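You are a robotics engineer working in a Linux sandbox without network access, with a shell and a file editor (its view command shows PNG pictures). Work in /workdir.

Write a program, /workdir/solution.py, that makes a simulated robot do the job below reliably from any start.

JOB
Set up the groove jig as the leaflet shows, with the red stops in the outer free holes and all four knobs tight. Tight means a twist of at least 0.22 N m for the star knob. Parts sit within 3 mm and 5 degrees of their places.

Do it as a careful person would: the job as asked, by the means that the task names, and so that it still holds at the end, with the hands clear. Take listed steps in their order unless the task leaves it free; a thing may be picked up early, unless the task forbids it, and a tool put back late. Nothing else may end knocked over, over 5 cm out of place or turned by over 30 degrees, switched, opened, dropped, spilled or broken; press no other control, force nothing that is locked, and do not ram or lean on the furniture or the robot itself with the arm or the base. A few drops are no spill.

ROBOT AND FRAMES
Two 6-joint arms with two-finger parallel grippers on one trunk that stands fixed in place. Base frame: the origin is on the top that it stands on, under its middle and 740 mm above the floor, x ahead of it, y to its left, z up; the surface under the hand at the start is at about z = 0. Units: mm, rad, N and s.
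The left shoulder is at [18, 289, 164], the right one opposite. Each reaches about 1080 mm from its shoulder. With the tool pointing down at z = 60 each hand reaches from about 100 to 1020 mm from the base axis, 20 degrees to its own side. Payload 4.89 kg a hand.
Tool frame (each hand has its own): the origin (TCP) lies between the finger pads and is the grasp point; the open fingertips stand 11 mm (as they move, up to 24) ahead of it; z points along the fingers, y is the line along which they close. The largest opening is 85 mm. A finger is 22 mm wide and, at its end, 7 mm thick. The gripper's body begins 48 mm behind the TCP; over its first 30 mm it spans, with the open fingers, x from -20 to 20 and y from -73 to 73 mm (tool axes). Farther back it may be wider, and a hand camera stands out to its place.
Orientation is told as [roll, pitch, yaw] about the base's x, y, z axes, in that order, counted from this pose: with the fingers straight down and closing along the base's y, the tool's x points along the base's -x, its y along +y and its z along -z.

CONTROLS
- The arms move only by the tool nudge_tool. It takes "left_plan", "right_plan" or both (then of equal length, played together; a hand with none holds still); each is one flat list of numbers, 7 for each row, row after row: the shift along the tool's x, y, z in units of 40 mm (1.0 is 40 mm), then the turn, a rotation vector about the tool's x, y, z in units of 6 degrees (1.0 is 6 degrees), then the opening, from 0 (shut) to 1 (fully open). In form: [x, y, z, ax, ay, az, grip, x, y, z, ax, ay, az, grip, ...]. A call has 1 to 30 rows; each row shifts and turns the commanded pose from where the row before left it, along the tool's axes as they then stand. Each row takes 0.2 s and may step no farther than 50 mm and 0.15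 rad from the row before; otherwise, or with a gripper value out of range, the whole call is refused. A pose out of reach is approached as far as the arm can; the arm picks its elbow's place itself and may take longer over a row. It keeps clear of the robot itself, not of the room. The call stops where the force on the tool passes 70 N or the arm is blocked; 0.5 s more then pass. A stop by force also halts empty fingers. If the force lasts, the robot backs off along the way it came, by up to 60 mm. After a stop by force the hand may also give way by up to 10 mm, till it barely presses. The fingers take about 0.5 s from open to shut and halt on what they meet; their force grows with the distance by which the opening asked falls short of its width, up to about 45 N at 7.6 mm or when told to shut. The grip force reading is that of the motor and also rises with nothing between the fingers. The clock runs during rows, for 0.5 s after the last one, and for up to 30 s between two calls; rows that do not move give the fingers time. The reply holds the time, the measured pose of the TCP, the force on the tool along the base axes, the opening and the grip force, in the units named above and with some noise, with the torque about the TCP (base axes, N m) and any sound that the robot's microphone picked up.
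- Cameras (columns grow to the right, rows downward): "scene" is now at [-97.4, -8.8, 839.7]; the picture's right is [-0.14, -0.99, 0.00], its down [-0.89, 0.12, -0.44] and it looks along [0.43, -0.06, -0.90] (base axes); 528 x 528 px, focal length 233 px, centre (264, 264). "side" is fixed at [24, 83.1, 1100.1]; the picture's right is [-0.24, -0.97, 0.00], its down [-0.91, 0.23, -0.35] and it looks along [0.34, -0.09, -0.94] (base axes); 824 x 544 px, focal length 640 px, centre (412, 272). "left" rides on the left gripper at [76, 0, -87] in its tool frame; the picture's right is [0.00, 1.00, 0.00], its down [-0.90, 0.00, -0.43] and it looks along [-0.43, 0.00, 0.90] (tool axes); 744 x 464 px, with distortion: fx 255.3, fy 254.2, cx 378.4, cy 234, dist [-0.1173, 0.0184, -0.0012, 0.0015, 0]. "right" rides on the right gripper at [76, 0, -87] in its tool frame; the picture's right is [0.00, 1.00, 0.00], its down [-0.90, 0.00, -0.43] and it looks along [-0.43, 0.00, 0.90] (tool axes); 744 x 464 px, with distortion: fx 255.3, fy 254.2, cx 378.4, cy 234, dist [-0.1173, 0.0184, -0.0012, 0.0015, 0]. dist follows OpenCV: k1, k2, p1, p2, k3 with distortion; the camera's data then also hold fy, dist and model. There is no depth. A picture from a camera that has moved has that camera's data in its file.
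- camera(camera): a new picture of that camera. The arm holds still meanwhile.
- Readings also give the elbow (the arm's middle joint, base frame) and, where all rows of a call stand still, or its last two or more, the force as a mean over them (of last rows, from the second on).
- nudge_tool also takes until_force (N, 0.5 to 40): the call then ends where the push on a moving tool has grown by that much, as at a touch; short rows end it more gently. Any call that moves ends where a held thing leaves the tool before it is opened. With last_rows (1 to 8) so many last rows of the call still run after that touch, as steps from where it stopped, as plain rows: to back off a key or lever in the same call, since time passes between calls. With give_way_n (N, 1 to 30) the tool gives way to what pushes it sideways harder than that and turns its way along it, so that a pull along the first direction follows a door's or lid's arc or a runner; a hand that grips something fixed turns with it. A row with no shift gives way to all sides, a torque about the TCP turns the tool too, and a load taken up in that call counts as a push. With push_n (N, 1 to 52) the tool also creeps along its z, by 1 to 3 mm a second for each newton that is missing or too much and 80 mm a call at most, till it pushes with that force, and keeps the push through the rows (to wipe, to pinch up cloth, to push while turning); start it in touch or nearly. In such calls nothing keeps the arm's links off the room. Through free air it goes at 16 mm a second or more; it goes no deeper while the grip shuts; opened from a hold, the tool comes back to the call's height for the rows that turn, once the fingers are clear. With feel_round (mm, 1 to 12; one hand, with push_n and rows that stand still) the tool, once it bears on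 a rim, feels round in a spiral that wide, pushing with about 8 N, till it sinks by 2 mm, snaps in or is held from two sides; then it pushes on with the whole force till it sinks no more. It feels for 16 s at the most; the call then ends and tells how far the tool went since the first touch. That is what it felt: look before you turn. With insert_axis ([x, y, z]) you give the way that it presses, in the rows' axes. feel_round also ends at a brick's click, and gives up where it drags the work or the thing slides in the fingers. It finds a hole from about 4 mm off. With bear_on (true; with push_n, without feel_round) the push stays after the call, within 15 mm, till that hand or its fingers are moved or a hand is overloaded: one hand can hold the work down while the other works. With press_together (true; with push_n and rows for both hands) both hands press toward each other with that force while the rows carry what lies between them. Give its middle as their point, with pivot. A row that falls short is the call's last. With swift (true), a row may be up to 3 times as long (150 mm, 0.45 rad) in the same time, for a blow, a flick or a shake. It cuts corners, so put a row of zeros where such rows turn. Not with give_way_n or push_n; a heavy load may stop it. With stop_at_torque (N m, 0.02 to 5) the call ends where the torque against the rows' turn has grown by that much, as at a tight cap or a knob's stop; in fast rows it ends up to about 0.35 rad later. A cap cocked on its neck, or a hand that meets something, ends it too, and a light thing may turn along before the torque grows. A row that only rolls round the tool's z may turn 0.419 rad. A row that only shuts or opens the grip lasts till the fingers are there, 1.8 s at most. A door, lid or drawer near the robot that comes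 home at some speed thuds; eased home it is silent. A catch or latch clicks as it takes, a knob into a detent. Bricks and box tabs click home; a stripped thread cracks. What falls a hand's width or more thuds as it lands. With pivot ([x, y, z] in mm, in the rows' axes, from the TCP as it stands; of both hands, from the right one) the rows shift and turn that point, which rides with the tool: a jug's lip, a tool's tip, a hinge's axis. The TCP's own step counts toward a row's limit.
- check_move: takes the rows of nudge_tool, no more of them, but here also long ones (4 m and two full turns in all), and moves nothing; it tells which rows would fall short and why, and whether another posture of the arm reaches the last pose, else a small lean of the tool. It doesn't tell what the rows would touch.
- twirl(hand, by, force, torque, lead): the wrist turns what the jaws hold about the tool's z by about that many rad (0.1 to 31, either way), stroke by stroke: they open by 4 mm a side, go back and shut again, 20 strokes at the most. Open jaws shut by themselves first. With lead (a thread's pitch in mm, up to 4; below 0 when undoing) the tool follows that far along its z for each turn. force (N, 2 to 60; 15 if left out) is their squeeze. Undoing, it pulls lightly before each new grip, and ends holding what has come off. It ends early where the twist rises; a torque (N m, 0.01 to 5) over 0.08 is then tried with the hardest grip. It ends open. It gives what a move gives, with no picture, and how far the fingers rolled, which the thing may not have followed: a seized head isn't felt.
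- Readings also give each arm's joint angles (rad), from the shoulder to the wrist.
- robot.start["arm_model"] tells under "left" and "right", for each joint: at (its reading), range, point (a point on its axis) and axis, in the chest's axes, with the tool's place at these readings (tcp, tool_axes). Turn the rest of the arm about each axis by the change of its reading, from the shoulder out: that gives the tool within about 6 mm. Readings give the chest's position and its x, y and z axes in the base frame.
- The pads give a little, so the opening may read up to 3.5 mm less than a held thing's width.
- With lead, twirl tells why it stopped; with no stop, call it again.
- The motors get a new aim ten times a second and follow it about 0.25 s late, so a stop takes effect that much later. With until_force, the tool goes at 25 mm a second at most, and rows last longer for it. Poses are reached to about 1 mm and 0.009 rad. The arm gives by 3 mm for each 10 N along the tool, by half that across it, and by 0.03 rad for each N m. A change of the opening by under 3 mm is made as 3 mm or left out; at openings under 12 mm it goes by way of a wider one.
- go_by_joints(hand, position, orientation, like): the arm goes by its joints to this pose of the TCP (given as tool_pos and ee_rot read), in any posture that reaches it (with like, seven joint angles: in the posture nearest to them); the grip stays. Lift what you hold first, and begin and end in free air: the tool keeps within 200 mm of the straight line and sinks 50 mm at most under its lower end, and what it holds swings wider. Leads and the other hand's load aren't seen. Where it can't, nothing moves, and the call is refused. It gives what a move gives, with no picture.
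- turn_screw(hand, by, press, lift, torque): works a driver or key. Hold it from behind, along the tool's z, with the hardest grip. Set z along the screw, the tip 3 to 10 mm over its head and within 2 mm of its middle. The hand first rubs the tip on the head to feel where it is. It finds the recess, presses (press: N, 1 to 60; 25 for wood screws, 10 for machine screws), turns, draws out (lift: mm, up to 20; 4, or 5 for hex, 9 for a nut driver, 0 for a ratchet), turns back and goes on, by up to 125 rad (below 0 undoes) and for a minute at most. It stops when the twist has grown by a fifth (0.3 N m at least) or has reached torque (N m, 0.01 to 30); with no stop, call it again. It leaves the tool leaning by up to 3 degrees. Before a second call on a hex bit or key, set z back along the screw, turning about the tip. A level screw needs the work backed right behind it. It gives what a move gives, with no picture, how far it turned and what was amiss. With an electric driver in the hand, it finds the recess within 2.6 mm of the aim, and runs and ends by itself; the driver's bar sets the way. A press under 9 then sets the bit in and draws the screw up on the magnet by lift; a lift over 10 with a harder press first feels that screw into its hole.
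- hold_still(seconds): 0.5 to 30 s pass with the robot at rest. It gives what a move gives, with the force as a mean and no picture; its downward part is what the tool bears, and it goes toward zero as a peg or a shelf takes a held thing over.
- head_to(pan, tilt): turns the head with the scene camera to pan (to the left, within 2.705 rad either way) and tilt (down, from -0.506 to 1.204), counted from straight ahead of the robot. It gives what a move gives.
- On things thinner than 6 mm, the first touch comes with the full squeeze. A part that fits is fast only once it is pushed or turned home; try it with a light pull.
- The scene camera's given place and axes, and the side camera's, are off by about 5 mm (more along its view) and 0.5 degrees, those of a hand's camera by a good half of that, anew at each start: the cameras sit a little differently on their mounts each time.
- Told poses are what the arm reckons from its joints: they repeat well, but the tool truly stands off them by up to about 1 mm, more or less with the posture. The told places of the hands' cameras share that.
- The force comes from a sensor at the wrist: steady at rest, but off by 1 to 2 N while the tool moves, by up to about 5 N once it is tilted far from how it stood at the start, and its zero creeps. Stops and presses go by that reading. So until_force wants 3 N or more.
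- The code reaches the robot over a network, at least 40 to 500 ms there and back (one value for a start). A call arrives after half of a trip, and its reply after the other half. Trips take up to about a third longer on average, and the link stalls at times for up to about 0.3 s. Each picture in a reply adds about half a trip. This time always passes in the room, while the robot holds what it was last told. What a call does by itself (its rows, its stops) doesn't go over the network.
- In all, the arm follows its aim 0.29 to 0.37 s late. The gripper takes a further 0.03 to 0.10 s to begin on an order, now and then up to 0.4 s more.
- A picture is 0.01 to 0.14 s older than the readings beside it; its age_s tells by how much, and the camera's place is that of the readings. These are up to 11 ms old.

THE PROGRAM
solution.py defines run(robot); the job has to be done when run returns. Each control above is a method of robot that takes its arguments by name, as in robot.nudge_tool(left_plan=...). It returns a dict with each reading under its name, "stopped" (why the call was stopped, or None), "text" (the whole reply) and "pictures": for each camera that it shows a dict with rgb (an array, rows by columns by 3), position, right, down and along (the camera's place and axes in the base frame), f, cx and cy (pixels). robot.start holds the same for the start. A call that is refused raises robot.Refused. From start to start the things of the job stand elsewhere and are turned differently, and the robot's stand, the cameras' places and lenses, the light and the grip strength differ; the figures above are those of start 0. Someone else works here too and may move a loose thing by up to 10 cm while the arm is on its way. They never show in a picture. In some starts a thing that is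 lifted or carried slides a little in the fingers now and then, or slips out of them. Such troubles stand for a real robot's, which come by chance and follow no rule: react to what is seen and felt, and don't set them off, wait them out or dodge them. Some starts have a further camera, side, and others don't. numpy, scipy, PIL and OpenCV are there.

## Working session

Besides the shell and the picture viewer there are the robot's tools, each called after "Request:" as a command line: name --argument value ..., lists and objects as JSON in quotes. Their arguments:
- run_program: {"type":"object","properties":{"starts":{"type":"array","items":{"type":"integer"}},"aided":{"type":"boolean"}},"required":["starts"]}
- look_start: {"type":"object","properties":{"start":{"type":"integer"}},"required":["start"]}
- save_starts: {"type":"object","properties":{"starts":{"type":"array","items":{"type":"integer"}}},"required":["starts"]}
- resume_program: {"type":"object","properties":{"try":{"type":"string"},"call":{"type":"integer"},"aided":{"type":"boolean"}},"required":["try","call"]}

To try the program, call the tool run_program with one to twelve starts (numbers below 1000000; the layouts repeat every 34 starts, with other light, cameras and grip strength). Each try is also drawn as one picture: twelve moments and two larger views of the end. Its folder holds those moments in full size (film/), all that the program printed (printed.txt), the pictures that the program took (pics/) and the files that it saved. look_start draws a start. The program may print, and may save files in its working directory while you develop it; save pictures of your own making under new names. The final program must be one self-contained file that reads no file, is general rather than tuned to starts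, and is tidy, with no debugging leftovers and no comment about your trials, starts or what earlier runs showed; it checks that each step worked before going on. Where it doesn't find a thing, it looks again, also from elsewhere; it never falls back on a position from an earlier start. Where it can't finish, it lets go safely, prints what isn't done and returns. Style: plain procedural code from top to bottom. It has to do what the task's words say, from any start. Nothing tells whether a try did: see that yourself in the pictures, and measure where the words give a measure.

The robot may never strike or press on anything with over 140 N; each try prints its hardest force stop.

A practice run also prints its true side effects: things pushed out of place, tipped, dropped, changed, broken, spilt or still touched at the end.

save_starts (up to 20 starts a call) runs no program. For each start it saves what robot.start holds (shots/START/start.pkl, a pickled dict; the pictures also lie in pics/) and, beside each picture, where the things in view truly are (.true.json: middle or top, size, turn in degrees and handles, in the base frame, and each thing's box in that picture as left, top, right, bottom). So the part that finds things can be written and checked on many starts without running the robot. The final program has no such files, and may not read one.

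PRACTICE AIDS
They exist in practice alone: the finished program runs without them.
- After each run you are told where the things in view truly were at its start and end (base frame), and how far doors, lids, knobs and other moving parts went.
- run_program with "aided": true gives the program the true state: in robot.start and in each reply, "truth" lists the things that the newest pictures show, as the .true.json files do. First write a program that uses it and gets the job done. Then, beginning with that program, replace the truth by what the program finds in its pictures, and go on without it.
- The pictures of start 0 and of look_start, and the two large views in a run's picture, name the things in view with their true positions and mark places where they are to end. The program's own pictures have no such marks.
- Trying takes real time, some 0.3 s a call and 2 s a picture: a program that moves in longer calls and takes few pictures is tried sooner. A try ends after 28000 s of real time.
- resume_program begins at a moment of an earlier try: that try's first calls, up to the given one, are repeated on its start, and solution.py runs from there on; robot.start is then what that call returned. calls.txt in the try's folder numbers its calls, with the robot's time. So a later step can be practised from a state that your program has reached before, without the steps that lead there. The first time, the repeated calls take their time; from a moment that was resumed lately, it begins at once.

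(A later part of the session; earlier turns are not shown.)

```bash
cd /workdir && cat src/g_survey* src/h_grasp*
```

```text
# ---------------------------------------------------------------- getting to know the bench

def search_round(views, kind, pose, spread, screens=()):
    """Find a big thing that stands somewhere round that pose. Returns its pose and edge share."""
    views = [screened(view, screens) for view in views]
    images = [likeness(view, kind) for view in views]
    values = state.random.uniform(-1, 1, (2000, 6)) * (spread[0], spread[1], 0, 0, 0, spread[2])
    poses = moved_about(kind, np.tile(pose, (len(values), 1, 1)), values)
    best = improve(views, images, kind, poses, varied(kind))[0]
    pose, share, count = fit_pose(views, kind, best, (5, 5, 3, 0.005, 0.005, 0.02), (8, 6, 4, 2.5), screens)
    level = inverse(flat_pose(0, 0, 0, yaw_of(best))) @ best
    level[:3, 3] = 0, 0, best[2, 3]
    return flat_pose(*pose[:2, 3], 0, yaw_of(pose)) @ level, share * (count > 30)


def locate_jig(views):
    """Find the base plate, and the leaflet behind it."""
    plate, share = search_round(views, "plate", shift(370, 0), (160, 260, 0.3))
    if share < 0.5:
        return False
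    (x0, z0), (x1, z1) = LEAFLET_PROFILE[:2]
    panel = shift((x0 + x1) / 2, 0, z1 / 2) @ turn(z=-np.pi / 2) @ turn(x=np.arctan2(z1 - z0, x1 - x0))
    leaflet, share = search_round(views, "leaflet", plate @ shift(*LEAFLET_AT) @ panel, (70, 90, 0.2))
    if share < 0.3:
        return False
    state.plate, state.leaflet = plate, leaflet @ inverse(panel)
    return True


def calibrate(hand, views):
    """Work out how the hand's camera truly sits, and where this arm finds the plate."""
    def place(values, view):
        return camera_pose(view) @ inverse(nudged(np.eye(4), values)) @ inverse(camera_pose(view)) @ (
            state.plate @ flat_pose(values[6], values[7], 0, values[8]))

    start, best = state.mount[hand], (0.0, None, None)
    for attempt in range(12):
        state.mount[hand] = nudged(start, state.random.normal(size=6) * (2, 2, 4, 0, 0, 0) * (attempt > 0))
        values, share, _ = fit_edges(views, "plate", place, (3, 3, 5, 0.01, 0.01, 0.01, 5, 5, 0.01),
                                     (12, 10, 6, 4, 2.5, 2.5), leaflet_boxes())
        if share > best[0]:
            best = share, nudged(state.mount[hand], values), state.plate @ flat_pose(values[6], values[7], 0, values[8])
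        if share > 0.85:
            break
    if best[0] < 0.6:
        state.mount[hand] = start
        return False
    _, state.mount[hand], state.plate = best
    return True


def find_jig():
    """Look for the plate and the leaflet, from one place after another."""
    for hand in HANDS:
        move_straight(hand, shift(z=max(0, 345 - state.aim[hand][2, 3])) @ state.aim[hand])
    for hand, x, y, height in (("left", 370, 20, 470), ("right", 370, -20, 470), ("left", 330, 120, 520),
                               ("right", 330, -120, 520)):
        if go_over(hand, (x, y, 0), height) and locate_jig([view := take_view(hand)]):
            return view
    raise Failure("the base plate and the leaflet were not found")


def calibration_views(hand):
    """Pictures of the plate with the hand turned and leaned in several ways."""
    views = []
    for x, z, roll, lean in ((-20, 120, -1.6, 0), (-60, 170, 0, 0.4), (0, 120, 0, -0.35), (-20, 120, 1.6, 0),
                             (-30, 150, 2.6, 0)):
        place = apply(state.plate, (x, 0, z))
        forward = wrist_axes(hand, place, -UP)[0]
        if travel(hand, tool_pose(place, roll + np.arctan2(forward[1], forward[0]) if roll else 0, lean)):
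            views.append(take_view(hand))
    return views


def survey_spots(hand):
    x, y = state.plate[:2, 3]
    if hand == "left":
        return [(x + 90, y + 400), (220, y + 380)]
    return [(200, -130), (230, -400), (x + 80, y - 460), (x + 220, y - 380)]


def survey():
    """Find the jig, calibrate both hand cameras on it and look the bench over."""
    views = [find_jig()]
    for hand in HANDS:
        if not any(calibrate(hand, calibration_views(hand)) for _ in range(2)):
            raise Failure(f"the {hand} camera could not be calibrated on the base plate")
        views += [take_view(hand) for spot in survey_spots(hand) if go_over(hand, (*spot, 0), 330)]
    plate = state.plate
    locate_jig(views)
    state.plate = plate
    refresh(views)


# ---------------------------------------------------------------- choosing a grasp

def make_grasps(kind):
    """Ways to hold a part: tool poses in its frame, the width between the pads, and a cost."""
    length, width, height = SIZE[kind]
    leans, depths = np.radians(np.arange(-60, 61, 10)), (12, 9, 7, 5, 3, 1, -1, -3)
    if kind in HOLES:
        sides = range(4) if kind in ("batten", "stop") else (0,)
        offsets = (0, 14, -14, 27, -27, 45, -45, 62, -62)
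        frames = [(shift(offset, 0, height / 2) @ turn(x=side * np.pi / 2) @ turn(z=flip), (width, height)[side % 2],
                   abs(offset * np.cos(flip) + 27 * (kind == "front")) / 60)
                  for side, flip, offset in product(sides, (0, np.pi), offsets)
                  if not (kind == "stop" and side % 2 and abs(offset) > 30)]
    elif kind == "pin":
        leans = np.radians(np.arange(-150, 151, 10))
        frames = [(shift(z=43) @ turn(z=k * np.pi / 8), width, 0) for k in range(16)]
    else:
        leans = np.radians(np.arange(-180, 180, 10))
        frames = [(shift(z=18) @ turn(z=k * np.pi / 12), length if k % 4 else width, 0.8 * (k % 4 > 0))
                  for k in range(24)]
    holds = np.array([tool_pose((0, 0, 0), 0, lean) @ shift(z=depth) for lean, depth in product(leans, depths)])
    shallow = np.tile((12 - np.array(depths)) / 20, len(leans))
    return SimpleNamespace(
        poses=np.concatenate([frame @ holds @ shift(z=-fingertip(across)) for frame, across, _ in frames]),
        widths=np.repeat([across for _, across, _ in frames], len(holds)),
        costs=np.concatenate([cost + shallow for _, _, cost in frames]))


def tilt(poses):
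    return np.arccos(np.clip(-poses[..., 2, 2], -1, 1))


def finger_clearance(kind, pose, tools, widths):
    """How far the fingertips' corners stay above the underside of the part's body."""
    centre, half = thing_box(kind, pose)
    lowest = centre[2, 3] - np.abs(centre[2, :3]) @ half if kind != "pin" or pose[2, 2] < 0.7 else pose[2, 3] + PIN_SHAFT
    if kind in HOLES:
        along = dot(tools[:, :3, 3] - centre[:3, 3], centre[:3, 0])
        lowest = lowest + abs(centre[2, 0]) * half[0] + along * centre[2, 0]
    tips = tools[:, 2, 3] + tools[:, 2, 2] * fingertip(widths)
    return tips - 11 * np.abs(tools[:, 2, 0]) - (widths / 2 + 12) * np.abs(tools[:, 2, 1]) - lowest


def lean_costs(kind, pose, grasps, widths):
    """What it costs to have the part at that pose in these grasps: the tool should point well down."""
    tools = pose @ grasps
    usable = (finger_clearance(kind, pose, tools, widths) > 1.4) & (tilt(tools) < 1.1)
    return np.where(usable, 2 * tilt(tools) ** 2, np.inf)


def hand_room(tools, width, gap, boxes, part=()):
    """The room that the hand has on its way down to these poses, with its fingers open by gap a side."""
    spheres = gripper_spheres(width + 2 * gap)
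    return np.min([tool_room(shift(z=3.5) @ tools, gripper_spheres(width), boxes)] + [
        tool_room(shift(z=height) @ tools, spheres, [*boxes, *part]) for height in (3.5, 16, 30)], 0)


def tightness(room):
    return np.where(room < 1.2, np.inf, np.maximum(4.5 - room, 0) / 3)


def reach_costs(hand, tools, rise, least_slack=0.0):
    """What it costs the arm to go down to these poses from that far above, and its slack there."""
    gap, slack = np.min([arm_room(hand, shift(z=height) @ tools, rest_poses(other(hand))) for height in (0, rise)], 0)
    return tightness(gap - 4) + np.where(slack < least_slack, np.inf, np.maximum(12 - slack, 0) / 20), slack


def placing_costs(hand, kind, tools, width, skip=None):
    room = hand_room(tools, width, RELEASE_GAP, room_boxes() + bench_boxes(skip))
    costs = tightness(room) + 0.06 * wrist_roll(hand, tools) ** 2
    if (usable := np.isfinite(costs)).any():
        costs[usable] += reach_costs(hand, tools[usable], HOVER[kind] + 10)[0]
    return costs


def plan_pick(hand, thing, goals=None, extra=0.0):
    """The best grasp with which the hand can pick the thing up and set it down at one of the goals."""
    kind, grasps = thing.kind, state.grasps[thing.kind]
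    tools = thing.pose @ grasps.poses
    costs = (grasps.costs + extra + lean_costs(kind, thing.pose, grasps.poses, grasps.widths)
             + 0.04 * wrist_roll(hand, tools) ** 2 + max(SIDE[hand] * thing.pose[1, 3], 0) / 300)
    for failed_hand, failed, penalty in state.failed:
        if failed_hand == hand:
            costs += penalty * np.exp(-((tools - failed)[:, :3] ** 2 @ (3, 3, 3, 1 / 900)).sum(1))
    if goals is not None:
        leaning = np.array([lean_costs(kind, goal, grasps.poses, grasps.widths) for goal in goals])
        costs += leaning.min(0)
    order = np.flatnonzero(np.isfinite(costs))
    if len(order):
        gap, slack = arm_room(hand, tools[order])
        order = order[(gap > 5) & (slack > -15)]
    order = order[np.argsort(costs[order])]
    boxes, part = room_boxes() + bench_boxes(thing), [part_box(kind, thing.pose)] * (kind in HOLES)
    best, checks = None, 0
    while len(order) and checks < 30 and (best is None or costs[order[0]] < best.cost - 0.1):
        width = grasps.widths[order[0]]
        batch = order[grasps.widths[order] == width][:50]
        order = order[~np.isin(order, batch)]
        options = [tightness(hand_room(tools[batch], width, gap, boxes, part)) + cost for gap, cost in PICK_GAPS]
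        reaching, slack = reach_costs(hand, tools[batch], PICK_RISE, -15)
        total = costs[batch] + np.min(options, 0) + reaching
        if goals is not None and (usable := np.isfinite(total)).any():
            placed = (goals[:, None] @ grasps.poses[batch[usable]]).reshape(-1, 4, 4)
            placing, lean = placing_costs(hand, kind, placed, width, thing), leaning[:, batch[usable]]
            total[usable] += (placing.reshape(lean.shape) + lean).min(0) - lean.min(0)
        for index in np.argsort(total):
            if total[index] >= (best.cost if best else np.inf) or checks >= 30:
                break
            if slack[index] > 18 or abs(tools[batch[index], 1, 3] - state.shoulder[hand][1]) > 400 or (
                    can_reach(hand, tools[batch[index]])):
                best = SimpleNamespace(hand=hand, thing=thing, grasp=grasps.poses[batch[index]], width=width,
                                       gap=PICK_GAPS[np.argmin(options, 0)[index]][0], cost=total[index])
            else:
                checks += 1
                state.failed.append((hand, tools[batch[index]], 0.15))
    return best


def alike(kind, pose):
    """The pose, and those in which the part does just as well."""
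    count = 2 if kind in HOLES else 12
    return np.array([pose @ turn(z=2 * np.pi * k / count) for k in range(count)])


def best_pick(thing, goals=None, extra=0.0, hands=HANDS):
    picks = [pick for hand in hands if (pick := plan_pick(hand, thing, goals, extra))]
    return min(picks, key=lambda pick: pick.cost, default=None)


def fitting_costs(kind):
    """What rules a grasp out for fitting the part: a knob is held from straight above, by its flats."""
    grasps = state.grasps[kind]
    return np.where((kind == "knob") & ((tilt(grasps.poses) > 0.05) | (grasps.widths > SIZE[kind][1])), np.inf, 0)


def jig_zone():
    """The space that the jig takes up as it grows."""
    return box(state.plate, (-100, -180, 0), (100, 180, 120))


def free_rests(thing):
    """Poses in which the part could lie on the bench with room all round it, the handiest first."""
    kind, count = thing.kind, 1500
    rests = np.array(resting_poses(kind)[::-1 if kind == "pin" else 1])
    choice = state.random.integers(len(rests), size=count)
    values = state.random.uniform((170, -600, 0, 0, 0, -np.pi), (650, 600, 0, 0, 0, np.pi), (count, 6))
    poses = changes(values) @ rests[choice]
    centres = middle(kind, poses)
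    taken = room_boxes() + bench_boxes(thing)[1:] + [jig_zone(), box(state.leaflet, (-110, -230, 0), (300, 230, 100))]
    room = tool_room(poses, part_spheres(kind) + (0, 0, 0, 15), taken)
    reach = np.min([np.linalg.norm((centres - state.shoulder[hand])[:, :2], axis=1) for hand in HANDS], 0)
    costs = np.linalg.norm(centres - middle(kind, thing.pose), axis=1) + 8 * (30 - room) + 150 * choice
    usable = (room > 0) & (reach > 280) & on_bench(centres - (60, 0, 0)) & on_bench(centres + (0, 60, 0))
    return poses[usable][np.argsort(costs[usable])]


def plan_relay(thing, goals=None):
    """A pick and a free place on the bench to set the part down, from which it can be taken to a goal.

    A knob that lies on its head may also be set on its side, as the first half of turning it over.
    """
    hands = [hand for hand in HANDS if plan_pick(hand, thing)]
    pose, kind = thing.pose, thing.kind
    for rest in free_rests(thing)[:40 * bool(hands)]:
        thing.pose = rest
        halfway = kind == "knob" and pose[2, 2] < -0.7 and abs(rest[2, 2]) < 0.1
        onward = goals is None or (halfway or best_pick(thing, goals, fitting_costs(kind)))
        thing.pose = pose
        if onward and (pick := best_pick(thing, alike(kind, rest), hands=hands)):
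            return pick, rest
    return None


def meeting_poses(giver, given, taken):
    """Poses in mid-air for a part that one hand holds by the given grasp and the other one takes."""
    count, taker = 4000, other(giver)
    poses = np.tile(np.eye(4), (count, 1, 1))
    poses[:, :3, :3] = Rotation.from_quat(state.random.normal(size=(count, 4))).as_matrix()
    poses[:, :3, 3] = state.random.uniform((260, -200, 190), (440, 200, 380), (count, 3))
    costs = np.zeros(count)
    for hand, grasp in ((giver, given), (taker, taken), (taker, taken @ shift(z=-PICK_RISE))):
        tools = poses @ grasp
        clear = at_ease(hand, tools) & (tool_room(tools, gripper_spheres(40), room_boxes() + bench_boxes()) > 25)
        costs += np.where(clear, tilt(tools) ** 2 + 0.1 * wrist_roll(hand, tools) ** 2, np.inf)
    return [poses[index] for index in np.argsort(costs)[:12] if np.isfinite(costs[index])
            and arms_gaps(taker, poses[index][None] @ taken, poses[index][None] @ given).min() > -25]


def plan_handover(thing, goals):
    """A pick for one hand, the grasp with which the other takes the part to a goal, and where they meet."""
    kind, grasps = thing.kind, state.grasps[thing.kind]
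    guards = apply(grasps.poses, TOOL_GUARD[:, :3])
    lengthwise = guards[:, 3, 0] / 55
    costs = grasps.costs + fitting_costs(kind) + lean_costs(kind, goals[0], grasps.poses, grasps.widths)
    plans = []
    for giver, end in product(HANDS, (-1, 1)):
        order = np.argsort(costs - end * lengthwise)[:60]
        placed = (goals[:, None] @ grasps.poses[order]).reshape(-1, 4, 4)
        placing = placing_costs(other(giver), kind, placed, grasps.widths[order[0]], thing).reshape(len(goals), -1).min(0)
        take = order[np.argmin((costs - end * lengthwise)[order] + placing)]
        gaps = (point_gaps(guards, guards[take]) - TOOL_GUARD[:, 3] - TOOL_GUARD[:, 3:]).min((1, 2))
        pick = plan_pick(giver, thing, extra=np.maximum(15 - gaps, 0) / 10)
        if pick and np.isfinite(placing.min()):
            plans.append((pick, SimpleNamespace(hand=other(giver), grasp=grasps.poses[take], width=grasps.widths[take])))
    for pick, take in sorted(plans, key=lambda plan: plan[0].cost):
        if meetings := meeting_poses(pick.hand, pick.grasp, take.grasp):
            return pick, take, meetings
    return None


def lies_under(thing):
    """Whether another loose part would be lifted along with this one."""
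    spheres = part_spheres(thing.kind)
    rising = apply(thing.pose, spheres[:, :3]) + np.array([6, 18, 36])[:, None, None] * UP
    boxes = [part_box(known.kind, known.pose) for known in state.loose if known is not thing]
    return box_gap(boxes, rising, spheres[:, 3]).min() < -3


def plan_drag(thing):
    """For a part that leaves the fingers no room: a hand, its pose on the part's top, and a shift into the open."""
    kind, boxes = thing.kind, room_boxes() + bench_boxes(thing)
    centre, half = thing_box(kind, thing.pose)
    top = centre[:3, 3] + UP * half[np.abs(centre[2, :3]).argmax()]
    beside = [(pose, size) for pose, size in boxes if pose[2, 3] + np.abs(pose[2, :3]) @ size > top[2] - 8]
    ways = np.array([shift(*way) for reach in (30, 55, 85) for way in circle(reach, 24)])
    rooms = np.array([tool_room(np.array([thing.pose, *straight(thing.pose, way @ thing.pose, 8)]), part_spheres(kind),
                                beside)[[0, 1, 2, -2, -1]] for way in ways])
    gains = np.where(rooms.min(1) > np.minimum(rooms[:, 0], 2) - 1, rooms[:, -1] - rooms[:, 0], 0)
    opening = DRAG_OPENING * (kind in HOLES)
    heading = np.arctan2(*thing.pose[1::-1, 0 if kind in HOLES else 2])
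    tools = np.array([tool_pose(top, heading + side, lean) @ shift(10 * np.sign(lean), 0, -fingertip(opening))
                      for lean in (0, 0.3, -0.3, 0.6, -0.6) for side in (np.pi / 2, -np.pi / 2)])
    for index in np.argsort(np.linalg.norm(ways[:, :3, 3], axis=1) / 10 - gains)[:8]:
        ends = np.concatenate([tools, ways[index] @ tools])
        cramped = tightness(tool_room(shift(z=2) @ ends, gripper_spheres(opening), boxes)) + tilt(ends) ** 2
        costs = np.array([(cramped + reach_costs(hand, ends, 30)[0] + 0.04 * wrist_roll(hand, ends) ** 2
                           + max(SIDE[hand] * top[1], 0) / 300).reshape(2, -1).sum(0) for hand in HANDS])
        hand, tool = np.unravel_index(costs.argmin(), costs.shape)
        if gains[index] > 5 and np.isfinite(costs.min()):
            return SimpleNamespace(hand=HANDS[hand], thing=thing, tool=tools[tool], way=ways[index], opening=opening)
    return None
```

```bash
cd /workdir && cat src/i_handle* src/j_job*
```

```text
# ---------------------------------------------------------------- picking up and setting down

def relocate(thing, views):
    """Find a loose part again in new pictures; forget it where it is no longer thereabouts."""
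    kind, screens = thing.kind, screens_for(thing)
    pose, share, count = settle(views, kind, thing.pose, screens)
    agreement = colour_match([screened(view, screens) for view in views], [likeness(view, kind) for view in views],
                             kind, pose[None])[1][0]
    found = Thing(kind, pose, share) if count >= 20 and agreement > 0.55 else None
    if found is None or share < 0.75:
        afresh = detect(views, kind, middle(kind, thing.pose), 220, thing)
        found = afresh if afresh and (found is None or afresh.share > share + 0.03) else found
    if found is None or found.share < LEAST_SHARE[kind]:
        state.loose.remove(thing)
    else:
        thing.pose, thing.share = found.pose, found.share


def nearest_alike(kind, pose, wanted):
    """The same part, named so that its frame is closest to the wanted one."""
    count = {"pin": 360, "knob": 6}.get(kind, 2)
    spins = np.zeros((count, 6))
    spins[:, 5] = np.arange(count) * 2 * np.pi / count
    poses = pose @ changes(spins)
    return poses[np.einsum("ij,nij->n", wanted[:3, :3], poses[:, :3, :3]).argmax()]


def holds(hand):
    width = state.held[hand].width
    return width - 5 < measured_opening(hand) < width + 4


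def check_hold(hand):
    if not holds(hand):
        raise Setback(f"the {state.held[hand].kind} slipped out of the {hand} hand")


def wrench(hand):
    return np.r_[state.reply[hand + "_wrist_force"], state.reply[hand + "_wrist_torque"]]


def close_on(hand, thing, tool, width):
    """Move in from near by and shut the fingers on the part. Returns whether it is held."""
    back, opening = state.aim[hand], state.grip[hand]
    stopped = move_straight(hand, tool, step=4, until_force=10)
    if not stopped and width - 5 < set_grip(hand, 0) < width + 4:
        log('  grasp', measured_opening(hand), (measured_pose(hand) - tool)[:3, 3].round(1), state.reply[hand + '_wrist_force'])
        state.held[hand], thing.width = thing, width
        thing.in_hand = inverse(measured_pose(hand)) @ thing.pose
        thing.in_hand[1, 3] -= middle(thing.kind, thing.in_hand)[1]
        return True
    log('  NO GRASP', stopped, measured_opening(hand), (measured_pose(hand) - tool)[:3, 3].round(1))
    set_grip(hand, opening)
    move_straight(hand, back, step=10)
    return False


def pick_up(pick):
    """Go to the part, look at it once more, grasp it and lift it."""
    hand, thing, planned = pick.hand, pick.thing, pick.thing.pose
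    set_grip(hand, pick.width + 2 * pick.gap)
    if not travel(hand, shift(z=PICK_RISE) @ planned @ pick.grasp):
        state.failed.append((hand, planned @ pick.grasp, 1.5))
        raise Setback(f"the {hand} hand found no way to the {thing.kind}")
    views = two_views(hand)
    state.search_at = middle(thing.kind, planned)
    relocate(thing, views)
    refresh(views)
    thing.pose = nearest_alike(thing.kind, thing.pose, planned)
    tool = thing.pose @ pick.grasp
    log('pick', thing.kind, hand, planned[:3, 3].round(), round(thing.share, 2), (thing.pose - planned)[:3, 3].round(1), round(angle_between(thing.pose, planned), 3), 'tilt', round(float(tilt(tool)), 2), 'cost', round(pick.cost, 2))
    if thing not in state.loose or distance(thing.pose, planned) > 8 or angle_between(thing.pose, planned) > 0.15 or (
            hand_room(tool[None], pick.width, pick.gap, room_boxes() + bench_boxes(thing))[0] < 0):
        raise Setback(f"the {thing.kind} does not lie as it was thought to")
    move_straight(hand, shift(z=PICK_RISE - 8) @ tool)
    if not close_on(hand, thing, tool, pick.width):
        state.failed.append((hand, tool, 0.7))
        raise Setback(f"the {hand} hand got no grip on the {thing.kind}")
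    state.loose.remove(thing)
    move_straight(hand, shift(z=PICK_RISE) @ tool, step=10)
    check_hold(hand)


def measure_held(hand, view, doubt=False):
    """Find how the held part lies in the fingers: it may have slid or tipped between the pads."""
    held = state.held[hand]

    def fit(start, reaches=(8, 5, 3, 2.5)):
        def place(values, _=None):
            return view.tool @ nudged(np.eye(4), values) @ start

        spread = (2, 1, 2, 0.01, 0.04, 0.03 if held.kind == "knob" else 0.01)
        values, share, count = fit_edges([view], held.kind, place, spread, reaches)
        return share * (count >= 15), nudged(np.eye(4), values) @ start

    def merit(found):
        slide = found[1] @ inverse(held.in_hand)
        return found[0] - 0.012 * distance(slide, np.eye(4)) - 0.6 * angle_between(slide, np.eye(4))

    fits = [fit(held.in_hand)]
    if fits[0][0] < (0.85 if doubt else 0.45):
        slid = [fit(shift(x, 0, z) @ turn(y=pitch) @ held.in_hand)
                for x, z, pitch in product((0, -4, 4, -9, 9), (0, -4, 4), (0, -0.1, 0.1))]
        fits += [fit(in_hand, (3, 2.5)) for _, in_hand in sorted(slid, key=merit)[-5:]]
    share, in_hand = max(fits, key=lambda found: merit(found) + 0.13 * (found is fits[0]))
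    d = in_hand @ inverse(held.in_hand); log('  held', round(share, 2), round(fits[0][0], 2), d[:3, 3].round(2), Rotation.from_matrix(d[:3, :3]).as_rotvec().round(3))
    if share > 0.4:
        held.in_hand = in_hand


def plate_seen(view):
    """Where this picture shows the plate, which takes out the arm's small error in this posture."""
    held = state.held[view.hand]
    screens = leaflet_boxes() + [thing_box(thing.kind, thing.pose, 2) for thing in state.loose + state.fitted]
    if held:
        screens.append(thing_box(held.kind, view.tool @ held.in_hand, 2))
    pose, share, count = fit_pose([view], "plate", state.plate, (0.7, 0.7, 0.4, 0, 0, 0.002), (3, 2.5, 2), screens)
    log('  plate', round(share, 2), count, (pose - state.plate)[:3, 3].round(2), round(1e3 * (yaw_of(pose) - yaw_of(state.plate)), 1))
    return pose if count >= 20 and share > 0.5 else state.plate


def carry_to(hand, places, hover):
    """Carry the held part to above the one of the places that suits the arm best. Returns its index."""
    held = state.held[hand]
    tools = places @ inverse(held.in_hand)
    costs = (placing_costs(hand, held.kind, tools, measured_opening(hand)) + 2 * tilt(tools) ** 2
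             + 0.05 * np.abs(wrist_roll(hand, tools) - wrist_roll(hand, state.aim[hand]))
             + np.linalg.norm(tools[:, :3, 3] - state.aim[hand][:3, 3], axis=1) / 400)
    for index in np.argsort(costs)[:3]:
        for height in (hover + 25, hover + 6):
            arrived = np.isfinite(costs[index]) and travel(hand, shift(z=height) @ tools[index])
            check_hold(hand)
            if arrived:
                return index
    raise Setback(f"the {hand} hand found no way with the {held.kind}")


def let_go(hand):
    set_grip(hand, measured_opening(hand) + 2 * RELEASE_GAP + 2)
    state.held[hand] = None
    move_straight(hand, shift(z=PICK_RISE) @ state.aim[hand], step=12)


def put_down(hand):
    """Lower the held part till it touches and let it go; where it is lost, that is the place to look first."""
    held = state.held[hand]
    if holds(hand):
        move_straight(hand, shift(z=-state.aim[hand][2, 3]) @ state.aim[hand], step=2, until_force=5)
    held.pose = measured_pose(hand) @ held.in_hand
    state.search_at = middle(held.kind, held.pose)
    if holds(hand):
        flat = rested(held.kind, held.pose)
        log('  put down', middle(held.kind, held.pose).round(1), flat is not None)
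        held.pose = held.pose if flat is None else flat
        state.loose.append(held)
    let_go(hand)


def put_aside(hand, rests):
    """Set the held part down on the bench at one of these poses."""
    rest = rests[carry_to(hand, rests, 0)]
    measure_held(hand, take_view(hand))
    move_straight(hand, shift(z=14) @ rest @ inverse(state.held[hand].in_hand), step=5, until_force=8)
    put_down(hand)


def drag(plan):
    """Press the fingertips on the part and slide it over the bench."""
    hand, thing = plan.hand, plan.thing
    set_grip(hand, plan.opening)
    if not travel(hand, shift(z=30) @ plan.tool):
        raise Setback(f"the {hand} hand found no way to the {thing.kind}")
    log('drag', thing.kind, hand, plan.tool[:3, 3].round(), plan.way[:3, 3].round(), round(float(tilt(plan.tool)), 2))
    if move_straight(hand, shift(z=-6) @ plan.tool, step=2.5, until_force=6):
        move_straight(hand, shift(z=-5) @ state.aim[hand])
        move_straight(hand, plan.way @ state.aim[hand], step=5, until_force=30)
        log('  dragged', wrench(hand), (measured_pose(hand) - plan.tool)[:3, 3].round(1))
        thing.pose = shift(*(measured_pose(hand) - plan.tool)[:2, 3]) @ thing.pose
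    move_straight(hand, shift(z=PICK_RISE) @ state.aim[hand], step=12)
    state.search_at = middle(thing.kind, thing.pose)
    relocate(thing, two_views(hand))


def hand_over(giver, take, meetings):
    """Pass the held part to the other hand, which takes it by another grasp."""
    held, taker = state.held[giver], take.hand
    measure_held(giver, take_view(giver))
    set_grip(taker, take.width + 24)
    for meeting in meetings[:4]:
        arrived = travel(giver, meeting @ inverse(held.in_hand))
        check_hold(giver)
        if arrived and travel(taker, meeting @ take.grasp @ shift(z=-PICK_RISE)):
            break
    else:
        raise Setback("the hands found no way to meet")
    measure_held(giver, take_view(giver))
    held.pose = measured_pose(giver) @ held.in_hand
    pose, share, count = fit_pose([take_view(taker)], held.kind, held.pose, (2, 2, 2, 0.02, 0.02, 0.02))
    log('  offered', round(share, 2), count, (pose - held.pose)[:3, 3].round(1), round(angle_between(pose, held.pose), 3))
    if share > 0.5 and count >= 20:
        held.pose = pose
    width = held.width
    move_straight(taker, held.pose @ take.grasp @ shift(z=8 - PICK_RISE))
    if not close_on(taker, held, held.pose @ take.grasp, take.width):
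        raise Setback(f"the {taker} hand could not take the {held.kind} over")
    set_grip(giver, width + 24)
    state.held[giver] = None
    move_straight(giver, state.aim[giver] @ shift(z=-PICK_RISE - 15), step=12)
    check_hold(taker)


def empty_hands():
    """Put down whatever a hand still holds: on a free spot, or else where it is."""
    for hand in HANDS:
        if held := state.held[hand]:
            try:
                check_hold(hand)
                held.pose = measured_pose(hand) @ held.in_hand
                put_aside(hand, free_rests(held)[:200])
            except Setback:
                put_down(hand)


# ---------------------------------------------------------------- fitting a part to the jig

def front_offset(view, plate, place):
    """How far the drawer front's hole stands aside from the pin's place."""
    front = next(thing for thing in state.fitted if thing.kind == "front")
    screens = screens_for(front) + [thing_box("pin", view.tool @ state.held[view.hand].in_hand, 2)]
    pose, share, count = fit_pose([view], "front", front.pose, (3, 3, 0.3, 0, 0, 0.02), screens=screens)
    if share > 0.6 and count >= 20:
        front.pose = pose
    hole = apply(front.pose, [(x, 0, 0) for x in HOLES["front"]]) - (plate @ place)[:3, 3]
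    log('  front', round(share, 2), count, hole[np.linalg.norm(hole, axis=1).argmin()].round(2))
    return hole[np.linalg.norm(hole, axis=1).argmin()] * (1, 1, 0)


def line_up(hand, place, attempt):
    """Bring the held part just over its place by sight.

    One picture tells least about the part's distance from the camera, so later attempts vary that.
    Returns the tool's pose when the part is seated, and by how much it has to stand aside to enter.
    """
    held, nearer = state.held[hand], shift(*NEARER[attempt] * unit(CAMERA_AT))
    for _ in range(4):
        view = take_view(hand)
        check_hold(hand)
        measure_held(hand, view, doubt=attempt > 0)
        plate = plate_seen(view)
        tool = plate @ place @ inverse(nearer @ held.in_hand)
        askew = tilt(tool) > 0.06 or np.linalg.norm(apply(held.in_hand, (0, 0, KNOB_HUB))[:2]) > 2
        if (held.kind == "knob" and askew) or hand_room(
                tool[None], measured_opening(hand), 0, room_boxes() + bench_boxes())[0] < -1:
            raise Setback(f"the {held.kind} has slid in the fingers")
        aside = front_offset(view, plate, place) if held.kind == "pin" else np.zeros(3)
        hover = shift(*aside + HOVER[held.kind] * UP) @ tool
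        move_straight(hand, hover, step=5, until_force=15)
        if distance(view.tool, hover) < 9 and angle_between(view.tool, hover) < 0.02:
            break
    return tool, aside


def lower(hand, pose):
    """Go slowly down to the pose, circling a little if the part catches. Returns whether it is free there."""
    before = wrench(hand)
    circling = [shift(x, y) @ pose for x, y in circle(1.5, 10)]
    for poses in (straight(state.aim[hand], pose, 2.5, 0.01), circling):
        stopped = follow(hand, [*poses, pose, pose, pose], until_force=25)
        push = wrench(hand) - before
        log('  lower', stopped and stopped[:20], (measured_pose(hand) - pose)[:3, 3].round(1), push.round(2))
        if not stopped and push[2] < 3.5 and np.linalg.norm(push[3:5]) < 0.22:
            return True
        if stopped:
            break
    return False


def push_home(hand, tool, aside):
    """Lower the held part through its entry down to its seat. Returns whether it got there."""
    kind = state.held[hand].kind
    entered = shift(z=ENTRY[kind] - 5.5) @ tool
    if not lower(hand, shift(*aside) @ entered):
        return False
    if kind == "pin":
        move_straight(hand, shift(z=-5) @ entered, step=2.5)
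        if not lower(hand, shift(z=4) @ tool):
            return False
    elif kind != "stop":
        move_straight(hand, shift(z=4) @ tool, step=4, until_force=20)
    stopped = move_straight(hand, shift(z=-7) @ tool, step=1.5, until_force=10)
    log('  seat', stopped and stopped[:20], (measured_pose(hand) - tool)[:3, 3].round(1), wrench(hand))
    return bool(stopped) and measured_pose(hand)[2, 3] - tool[2, 3] < 3.5


def set_on_stud(hand, tool):
    """Lower the held knob till it meets the thread. Returns whether the stud has gone into its hub."""
    stopped = move_straight(hand, shift(z=1) @ tool, step=1.2, until_force=5)
    log('  stud', stopped and stopped[:20], (measured_pose(hand) - tool)[:3, 3].round(1), wrench(hand))
    return bool(stopped) and measured_pose(hand)[2, 3] - tool[2, 3] < ENTRY["knob"] - 1.5


def twirl(hand, direction):
    """Turn the knob between the fingers till the wrist feels a reason to stop. Returns that and the turn."""
    rolled = 0.0
    for _ in range(5):
        state.reply = state.robot.twirl(hand=hand, by=31.0 * direction, force=20.0, lead=THREAD_PITCH * direction,
                                        torque=KNOB_TORQUE * (1 if direction > 0 else 2))
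        state.aim[hand], state.grip[hand] = measured_pose(hand), measured_opening(hand)
        rolled += abs(state.reply["fingers rolled"])
        log('  twirl', state.reply["stopped"], state.reply["fingers rolled"], state.aim[hand][:3, 3].round(1))
        if state.reply["stopped"]:
            break
    return state.reply["stopped"] or "", rolled


def screw_on(hand):
    """Run the knob down its stud and tighten it; where it binds early, take it off again."""
    why, rolled = twirl(hand, 1)
    if "torque asked for" not in why or rolled * THREAD_PITCH / (2 * np.pi) < 4.5:
        twirl(hand, -1)
        set_grip(hand, 0)
        move_straight(hand, shift(z=HOVER["knob"]) @ state.aim[hand], step=2, until_force=15)
        raise Setback("the knob did not run down its stud")


def sits_right(views, thing, place):
    """Whether the pictures show the part in its place; its pose is noted as it is seen."""
    kind, pose = thing.kind, plate_seen(views[-1]) @ place
    spread = (2, 2, 4, 0.01, 0.01, 0.01) if kind in HOLES else (1, 1, 4, 0, 0, 0.2)
    fits = [fit_pose(views, kind, pose @ turn(z=k * np.pi / 12), spread, screens=screens_for())
            for k in range(4 if kind == "knob" else 1)]
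    thing.pose, share, count = max(fits, key=lambda fit: fit[1])
    ends = [(x * SIZE[kind][0] / 2 * (kind in HOLES), 0, 0) for x in (-1, 1)]
    miss = np.linalg.norm(apply(thing.pose, ends) - apply(pose, ends), axis=1)
    log('  seated', round(share, 2), count, (thing.pose - pose)[:3, 3].round(2), miss.round(1))
    return share > max(LEAST_SHARE[kind], 0.6) and count >= 15 and miss.max() < 2.8


def confirm(hand, thing, place):
    """Check by sight that the part sits in its place, from farther off if need be."""
    state.search_at = (state.plate @ place)[:3, 3]
    if not (sits_right(two_views(hand), thing, place) or (
            go_over(hand, state.search_at, 200) and sits_right(two_views(hand), thing, place))):
        raise Setback(f"the {thing.kind} does not sit in its place")
    state.fitted.append(thing)


def insert(hand, place):
    """Fit the held part at its place on the plate, let it go and check it."""
    held, places = state.held[hand], alike(state.held[hand].kind, place)
    place = places[carry_to(hand, state.plate @ places, HOVER[held.kind])]
    for attempt in range(len(NEARER)):
        tool, aside = line_up(hand, place, attempt)
        if set_on_stud(hand, tool) if held.kind == "knob" else push_home(hand, tool, aside):
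            break
        check_hold(hand)
        move_straight(hand, shift(z=HOVER[held.kind] + tool[2, 3] - state.aim[hand][2, 3]) @ state.aim[hand], step=5)
    else:
        raise Setback(f"the {held.kind} does not go in")
    if held.kind == "knob":
        screw_on(hand)
        dev_torque(hand)
    let_go(hand)
    confirm(hand, held, place)


# ---------------------------------------------------------------- the job

def job_steps():
    """The leaflet's steps in their order: each part's kind and its place on the plate."""
    plate, batten, front, rail = (SIZE[kind][2] for kind in ("plate", "batten", "front", "rail"))
    across = np.pi / 2
    return ([("batten", flat_pose(0, y, plate, 0)) for y in (150, -150)]
            + [("front", flat_pose(0, 0, plate, across))]
            + [("pin", flat_pose(x, y, plate + front - PIN_SHAFT, 0)) for x, y in PIN_HOLES]
            + [("rail", flat_pose(x, 0, plate + batten, across)) for x in (PEG_PITCH, -PEG_PITCH)]
            + [("knob", flat_pose(x, y, plate + batten + rail, 0)) for x, y in STUDS]
            + [("stop", flat_pose(0, y, plate + batten + rail, 0)) for y in (92, -92)])


def look_closely(spot, height):
    """Two pictures of a spot, by whichever hand gets over it; none where neither does."""
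    for hand in sorted(HANDS, key=lambda hand: SIDE[hand] * spot[1]):
        if go_over(hand, (*spot[:2], 0), height):
            return two_views(hand)
    return []


def search(kind):
    """Look from one place after another until no part of this kind is missing."""
    x, y = state.plate[:2, 3]
    spots = [state.search_at, (x, y), *survey_spots("right"), *survey_spots("left"),
             *product((x + 210, x, 130), np.arange(y - 520, y + 600, 280))]
    for height, spot in product((280, 200), spots):
        known = list(state.loose)
        if views := look_closely(spot, height):
            refresh(views)
        for thing in [thing for thing in state.loose if thing not in known and thing.kind == kind]:
            if views := look_closely(middle(kind, thing.pose), 190):
                relocate(thing, views)
        if missing(kind) <= 0:
            return


def relay(plan):
    pick, rest = plan
    pick_up(pick)
    put_aside(pick.hand, alike(pick.thing.kind, rest))


def clear_jig(kind):
    """Move loose parts of other kinds off the jig."""
    for thing in list(state.loose):
        spheres = part_spheres(thing.kind)
        on_jig = box_gap([jig_zone()], apply(thing.pose, spheres[:, :3]), spheres[:, 3]) < 0
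        if on_jig and thing.kind != kind and thing in state.loose and (plan := plan_relay(thing)):
            relay(plan)


def fetch(kind, goals):
    """Get a part of this kind into a hand so that it can be fitted at one of the goals. Returns that hand."""
    for attempt in range(5):
        if missing(kind) > 0:
            search(kind)
        things = [thing for thing in state.loose if thing.kind == kind]
        if not things:
            raise Failure(f"no {kind} was found")
        things = [thing for thing in things if not lies_under(thing)] or things
        picks = [pick for thing in things if (pick := best_pick(thing, goals, fitting_costs(kind)))]
        if picks:
            pick = min(picks, key=lambda pick: pick.cost)
            pick_up(pick)
            return pick.hand
        thing = things[state.random.integers(len(things))]
        if plan := plan_relay(thing, goals):
            relay(plan)
        elif plan := plan_handover(thing, goals):
            pick, take, meetings = plan
            pick_up(pick)
            hand_over(pick.hand, take, meetings)
            return take.hand
        elif attempt % 2 and (plan := plan_drag(thing)):
            drag(plan)
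        else:
            state.loose.remove(thing)
            state.search_at = middle(kind, thing.pose)
    raise Setback(f"no way was found to take hold of a {kind}")


def do_step(kind, place):
    for _ in range(10):
        try:
            clear_jig(kind)
            insert(fetch(kind, alike(kind, state.plate @ place)), place)
            return
        except Setback as setback:
            print(f"Trying again: {setback}.")
            empty_hands()
    raise Failure(f"the {kind} could not be fitted")


def begin(robot):
    state.robot, state.reply = robot, robot.start
    state.shoulder = {hand: np.array([60.0, -420 * SIDE[hand], 164]) for hand in HANDS}
    state.aim = {hand: measured_pose(hand) for hand in HANDS}
    state.grip = {hand: measured_opening(hand) for hand in HANDS}
    state.held = {hand: None for hand in HANDS}
    state.mount = {hand: np.eye(4) for hand in HANDS}
    state.plate, state.leaflet, state.search_at = None, None, np.array([300.0, 0, 0])
    state.loose, state.fitted, state.failed = [], [], []
    state.shapes, state.grasps = make_shapes(), {kind: make_grasps(kind) for kind in NEEDED}
    state.random = np.random.default_rng(0)


def withdraw():
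    """Take both hands away from the jig."""
    for hand in HANDS:
        any(travel(hand, pose) for pose in rest_poses(hand))


def run(robot):
    begin(robot)
    steps = job_steps()
    try:
        survey()
        for kind, place in steps:
            do_step(kind, place)
        print("The jig is set up, with all four knobs tight.")
    except (Failure, robot.Refused) as failure:
        empty_hands()
        left = ", ".join(kind for kind, _ in steps[len(state.fitted):])
        print(f"Stopped: {failure}. Not fitted: {left}.")
    withdraw()
```

```bash
cd /workdir && cat t_dev.py t_grp.py t_drop.py lg.py dv.py mv.py ed.py; ls runs | tail -30
```

```text
import pickle,os,json,time,traceback
TRUTH=[None]; DATA=[]; CALLS=[0]; LOG=[]
_tv=take_view
def take_view(h):
    v=_tv(h); DATA.append((getattr(state,'tag',''),h,v.picture,{k:x for k,x in state.reply.items() if k!='pictures'},pickle.dumps(frozen()))); DATA[-1][3]['truth']=TRUTH[0]; log('  [view %d]'%(len(DATA)-1)); return v
def log(*a):
    s=' '.join(map(str,a))
    if s.startswith('  [view') and LOG: LOG[-1]+=' '+s.strip()
    else: LOG.append(s)
_print=print
def print(*a): _print(len(state.fitted),*a); log('!!',*a)
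def show(): log(' '.join('%s(%.0f,%.0f,%.0f|%.2f|%.2f)'%(t.kind[0],*middle(t.kind,t.pose),t.pose[2,2],t.share) for t in state.loose))
class Counting:
    def __init__(s,r): s.r=r; s.Refused=r.Refused; s.start=r.start
    def __getattr__(s,n):
        f=getattr(s.r,n)
        def g(*a,**k):
            CALLS[0]+=1; r=f(*a,**k)
            st=r.get('stopped')
            if n=='camera': TRUTH[0]=r.get('truth')
            if st and 'as much as was asked' not in st and n!='twirl': log('  STOP',CALLS[0],st[:150])
            snd=[l for l in r.get('text','').split('\n') if 'sound' in l or 'heard' in l]
            if snd: log('  SOUND',CALLS[0],snd)
            return r
        return g
def frozen():
    s={k:v for k,v in vars(state).items() if k not in('robot','reply','shapes','grasps')}
    s['loose']=[vars(t) for t in state.loose]; s['fitted']=[vars(t) for t in state.fitted]; s['held']={h:t and vars(t) for h,t in state.held.items()}
    return s
def thaw(s):
    vars(state).update(s); state.loose=[Thing(**t) for t in s['loose']]; state.fitted=[Thing(**t) for t in s['fitted']]; state.held={h:t and Thing(**t) for h,t in s['held'].items()}
def checkpoint(name):
    pickle.dump((CALLS[0],frozen(),{k:x for k,x in state.reply.items() if k!='pictures'}),open('cp_%03d.pkl'%CALLS[0],'wb')); log('#',CALLS[0],name,'t=%.0f'%state.reply['time_s'],'real=%.0f'%(time.time()-T0))
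    open('log.txt','w').write('\n'.join(LOG)+'\n')
_do_step,_survey,_begin,_run,_steps,_search=do_step,survey,begin,run,job_steps,search
def search(kind): log('SEARCH',kind); _search(kind); show()
def do_step(kind,place):
    if SKIP[0]>0: SKIP[0]-=1; return
    checkpoint(kind); state.tag=kind; _do_step(kind,place)
def survey():
    if state.plate is None: _survey(); show()
SKIP=[0]
def begin(robot):
    _begin(robot); state.robot=Counting(robot)
    if robot.start.get('time_s',9)>=1:
        CALLS[0],s,rep=pickle.load(open(open('/workdir/resume.txt').read().strip(),'rb')); thaw(s); SKIP[0]=len(state.fitted)
        state.reply=rep; state.reply=robot.hold_still(seconds=0.5)
        for h in HANDS: retrack(h)
def dev_torque(h):
    if sum(t.kind=='knob' for t in state.fitted)!=1: return
    set_grip(h,0); T=state.aim[h]; out=[]
    for a in (0,.02,.04,.06,.08,.1,.13,.16):
        follow(h,[T@turn(z=a)]*3); out.append('%.3f:%.2f'%(angle_between(T,measured_pose(h)),wrench(h)[5]))
        if abs(wrench(h)[5])>.42: break
    log('  torque',measured_opening(h),' '.join(out))
def run(robot):
    global T0
    T0=time.time(); np.set_printoptions(suppress=True)
    try: _run(robot)
    except Exception: log(traceback.format_exc()); _print(traceback.format_exc()[-500:])
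    finally:
        checkpoint('end'); pickle.dump(DATA,open('data3.pkl','wb'))

DROP_GROUPS=[('batten','front','pin'),('pin','rail'),('batten','front','rail')]; DROPS={'front':2}

import random
RND=random.Random(); KINDS=RND.choice(DROP_GROUPS); ARM=[0]; DONE=set()
_follow,_carry,_ds=follow,carry_to,do_step
def carry_to(hand,places,hover):
    n=len(state.fitted); ARM[0]=state.held[hand].kind in KINDS and hover>0 and sum(k[0]==n for k in DONE)<DROPS.get(state.held[hand].kind,1)
    try: return _carry(hand,places,hover)
    finally: ARM[0]=0
def follow(hand,poses,**o):
    t=state.held[hand]
    if ARM[0] and t and len(poses)>4:
        ARM[0]=0; DONE.add((len(state.fitted),len(DONE))); i=int(len(poses)*RND.uniform(0.25,1)); i=min(max(i,1),len(poses)-2)
        if i>26: _follow(hand,poses[:i-20]); poses=poses[i-20:]; i=20
        rows=rows_for(hand,poses[:i+2])
        for k in (i,i+1): rows[7*k+6]=(t.width+25)/85
        state.reply=state.robot.nudge_tool(**{hand+'_plan':rows}); state.aim[hand]=measured_pose(hand)
        log('DROP',t.kind,middle(t.kind,poses[i]@t.in_hand).round(),'plate',state.plate[:2,3].round())
        _follow(hand,[state.aim[hand]@shift(z=-25)]); set_grip(hand,0); return 'dropped'
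    return _follow(hand,poses,**o)
def do_step(kind,place):
    order=list(NEEDED)
    if order.index(kind)>max(order.index(k) for k in KINDS): raise Failure('end of test')
    _ds(kind,place)
import sys,re,glob
# lg.py 021_213 from_pattern [n] [drop regex]
L=open(glob.glob('runs/%s/log.txt'%sys.argv[1].replace('_','*'))[0]).read().split('\n')
i=next(k for k,l in enumerate(L) if re.search(sys.argv[2],l)); n=int(sys.argv[3]) if len(sys.argv)>3 else 30
skip=sys.argv[4] if len(sys.argv)>4 else '^  plate|^  twirl|SOUND|NO WAY.*(dropped|left the)'
out=[]
for l in L[i:]:
    vs=re.findall(r'\[view (\d+)\]',l); l=re.sub(r' ?\[view \d+\]','',l)
    if re.search(skip,l): l=''
    if re.match(r'\w\(',l): l=l.split(' ')[-1]
    l=re.sub(r'(?<=\d)\.(?=[ \]])','',re.sub(r'\s+',' ',l)).replace('[ ','[').replace('Trying again: the ','').replace('; the commanded pose is now the measured one','')
    l=re.sub(r'stopped in row (\d+) \(\w+ hand\): the force on the tool changed.*?tool got',r'force@\1',l)
    if l: out.append(l[:130])
    if vs and out: out[-1]+=' v'+vs[0]+('-'+vs[-1] if len(vs)>1 else '')
print('\n'.join(out[:n]))
import pickle,glob,json,os,cv2,numpy as np,re
import lib
from lib import *
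PL=json.load(open('/workdir/plates.json'))
GR={k:make_grasps(k) for k in NEEDED}
def setup():
    state.shoulder = {h: np.array([60,-420*SIDE[h],164.]) for h in HANDS}
    state.grip = {h: 85. for h in HANDS}; state.held = {h: None for h in HANDS}
    state.mount = {h: np.eye(4) for h in HANDS}
    state.plate = state.leaflet = None; state.loose, state.fitted = [], []
    state.shapes=make_shapes(); state.grasps=GR; state.failed=[]
    state.random = np.random.default_rng(0)
def views(d):
    setup(); out=[]
    for tag,h,pic,rep in pickle.load(open(d+'/data.pkl','rb')):
        state.reply=rep; v=make_view(h,pic); v.tag=tag; v.reply=rep; out.append(v)
    return out
def sets(): return sorted((os.path.dirname(f) for f in glob.glob('/workdir/runs/*/data.pkl')),key=lambda d:(num(d)%34,num(d)))
def num(d): return int(d.split('start')[-1])
def sheet(ims,cols,name='a',sc=1):
    ims=[cv2.resize(i,None,fx=sc,fy=sc,interpolation=cv2.INTER_AREA if sc<1 else cv2.INTER_CUBIC) if sc!=1 else i for i in ims]
    H=max(i.shape[0] for i in ims);W=max(i.shape[1] for i in ims)
    ims=[cv2.copyMakeBorder(i,0,H-i.shape[0],0,W-i.shape[1],0) for i in ims]
    while len(ims)%cols: ims.append(np.zeros_like(ims[0]))
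    cv2.imwrite('/workdir/pics/'+name+'.png',np.vstack([np.hstack(ims[k:k+cols]) for k in range(0,len(ims),cols)]))
def bgr(v): return v.picture['rgb'][:,:,::-1].copy()

def draw(v,kind,pose,im=None,sc=1,col=(0,255,0),screens=()):
    if im is None: im=cv2.resize(bgr(v),None,fx=sc,fy=sc,interpolation=cv2.INTER_CUBIC)
    p,t=seen_edges(v,kind,pose,screens)
    for u,w,_ in project(v,apply(pose,p)):
        cv2.circle(im,(int(((u+.5)*sc-.5)*16),int(((w+.5)*sc-.5)*16)),16,col,-1,cv2.LINE_AA,4)
    return im
def crop(v,kind,pose,sc=3,half=60,draw_it=True):
    im=draw(v,kind,pose,sc=sc) if draw_it else cv2.resize(bgr(v),None,fx=sc,fy=sc,interpolation=cv2.INTER_CUBIC)
    u,w,_=project(v,middle(kind,pose))
    return cv2.getRectSubPix(im,(2*half*sc,2*half*sc),(float(np.clip(u,0,743))*sc,float(np.clip(w,0,463))*sc))
import tr
KN={'end stop':'stop','index pin':'pin','star knob':'knob','jig batten':'batten','guide rail':'rail','drawer front':'front'}
def truth(n):
    os.chdir('/workdir'); out=[]
    for t in tr.things(n%34):
        if t['name'] in KN:
            k=KN[t['name']]; out.append((k,np.array(t['centre']),t))
    return out
def calibrated(d):
    V=views(d); P=shift(*PL[str(num(d)%34)]); state.plate=P
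    lf=[t for t in tr.things(num(d)%34) if t['name']=='leaflet'][0]
    state.leaflet=flat_pose(*lf['centre'][:2],0,np.radians(lf['yaw']+90))
    for h in HANDS:
        vs=[v for v in V if v.hand==h and v.tag=='cal']
        def place(x,v): return v.told@inverse(nudged(np.eye(4),x))@inverse(v.told)@P@flat_pose(x[6],x[7],0,x[8])
        x,sh,n=fit_edges(vs,'plate',place,[3,3,5,.01,.01,.01,1,1,.002],(12,10,6,4,2.5,2.5))
        assert sh>.8
        state.mount[h]=nudged(np.eye(4),x)
    return V
def load2(d):
    setup(); thaw(pickle.load(open(d+'/state.pkl','rb'))); out=[]
    for tag,h,pic,rep in pickle.load(open(d+'/data2.pkl','rb')):
        state.reply=rep; v=make_view(h,pic); v.tag=tag; v.reply=rep; out.append(v)
    return out
def sets2(run='011'): return sorted(glob.glob('/workdir/runs/%s_start*'%run),key=num)

def thaw(s):
    T=lambda t: Thing(**(t if isinstance(t,dict) else vars(t)))
    vars(state).update(s); state.loose=[T(t) for t in s['loose']]; state.fitted=[T(t) for t in s['fitted']]; state.held={h:t and T(t) for h,t in s['held'].items()}
lib.log=print
_D={}
def at(run,i):
    """view i of a t_dev run, with the state as it was then"""
    d=glob.glob('/workdir/runs/%s'%run)[0]
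    if d not in _D: _D[d]=pickle.load(open(d+'/data3.pkl','rb'))
    tag,h,pic,rep,st=_D[d][i]; setup(); thaw(pickle.loads(st)); state.reply=rep
    return make_view(h,pic)
def marked(run,i,sc=1,all=True):
    v=at(run,i); im=cv2.resize(bgr(v),None,fx=sc,fy=sc,interpolation=cv2.INTER_CUBIC)
    for t in (state.loose+state.fitted)*all: draw(v,t.kind,t.pose,im,sc)
    t=state.held[v.hand]
    if t and all: draw(v,t.kind,v.tool@t.in_hand,im,sc,(0,255,255))
    cv2.putText(im,'%s %d'%(run[-3:],i),(5,20),0,.6,(0,255,255),2); return im
import sys
from dv import *
# mv.py cols scale marks run:i ...
sheet([marked('*'.join(a.split(':')[0].split('_')),int(a.split(':')[1]),float(sys.argv[2]),int(sys.argv[3])) for a in sys.argv[4:]],int(sys.argv[1]))
def sub(f,a,b,cnt=1):
    s=open(f).read(); assert s.count(a)>=1,(f,a); open(f,'w').write(s.replace(a,b,cnt))
def between(f,a,b,new):
    s=open(f).read(); i=s.index(a); j=s.index(b,i) if b else len(s); open(f,'w').write(s[:i]+new+s[j:])
016_start59
017_start59
018_start102
018_start104
018_start106
018_start110
018_start117
018_start123
019_start0
020_start139
020_start140
020_start143
020_start149
020_start150
020_start151
020_start157
020_start158
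020_start162
020_start164
020_start167
020_start168
021_start204
021_start205
021_start207
021_start209
021_start210
021_start213
021_start214
021_start216
021_start220
```

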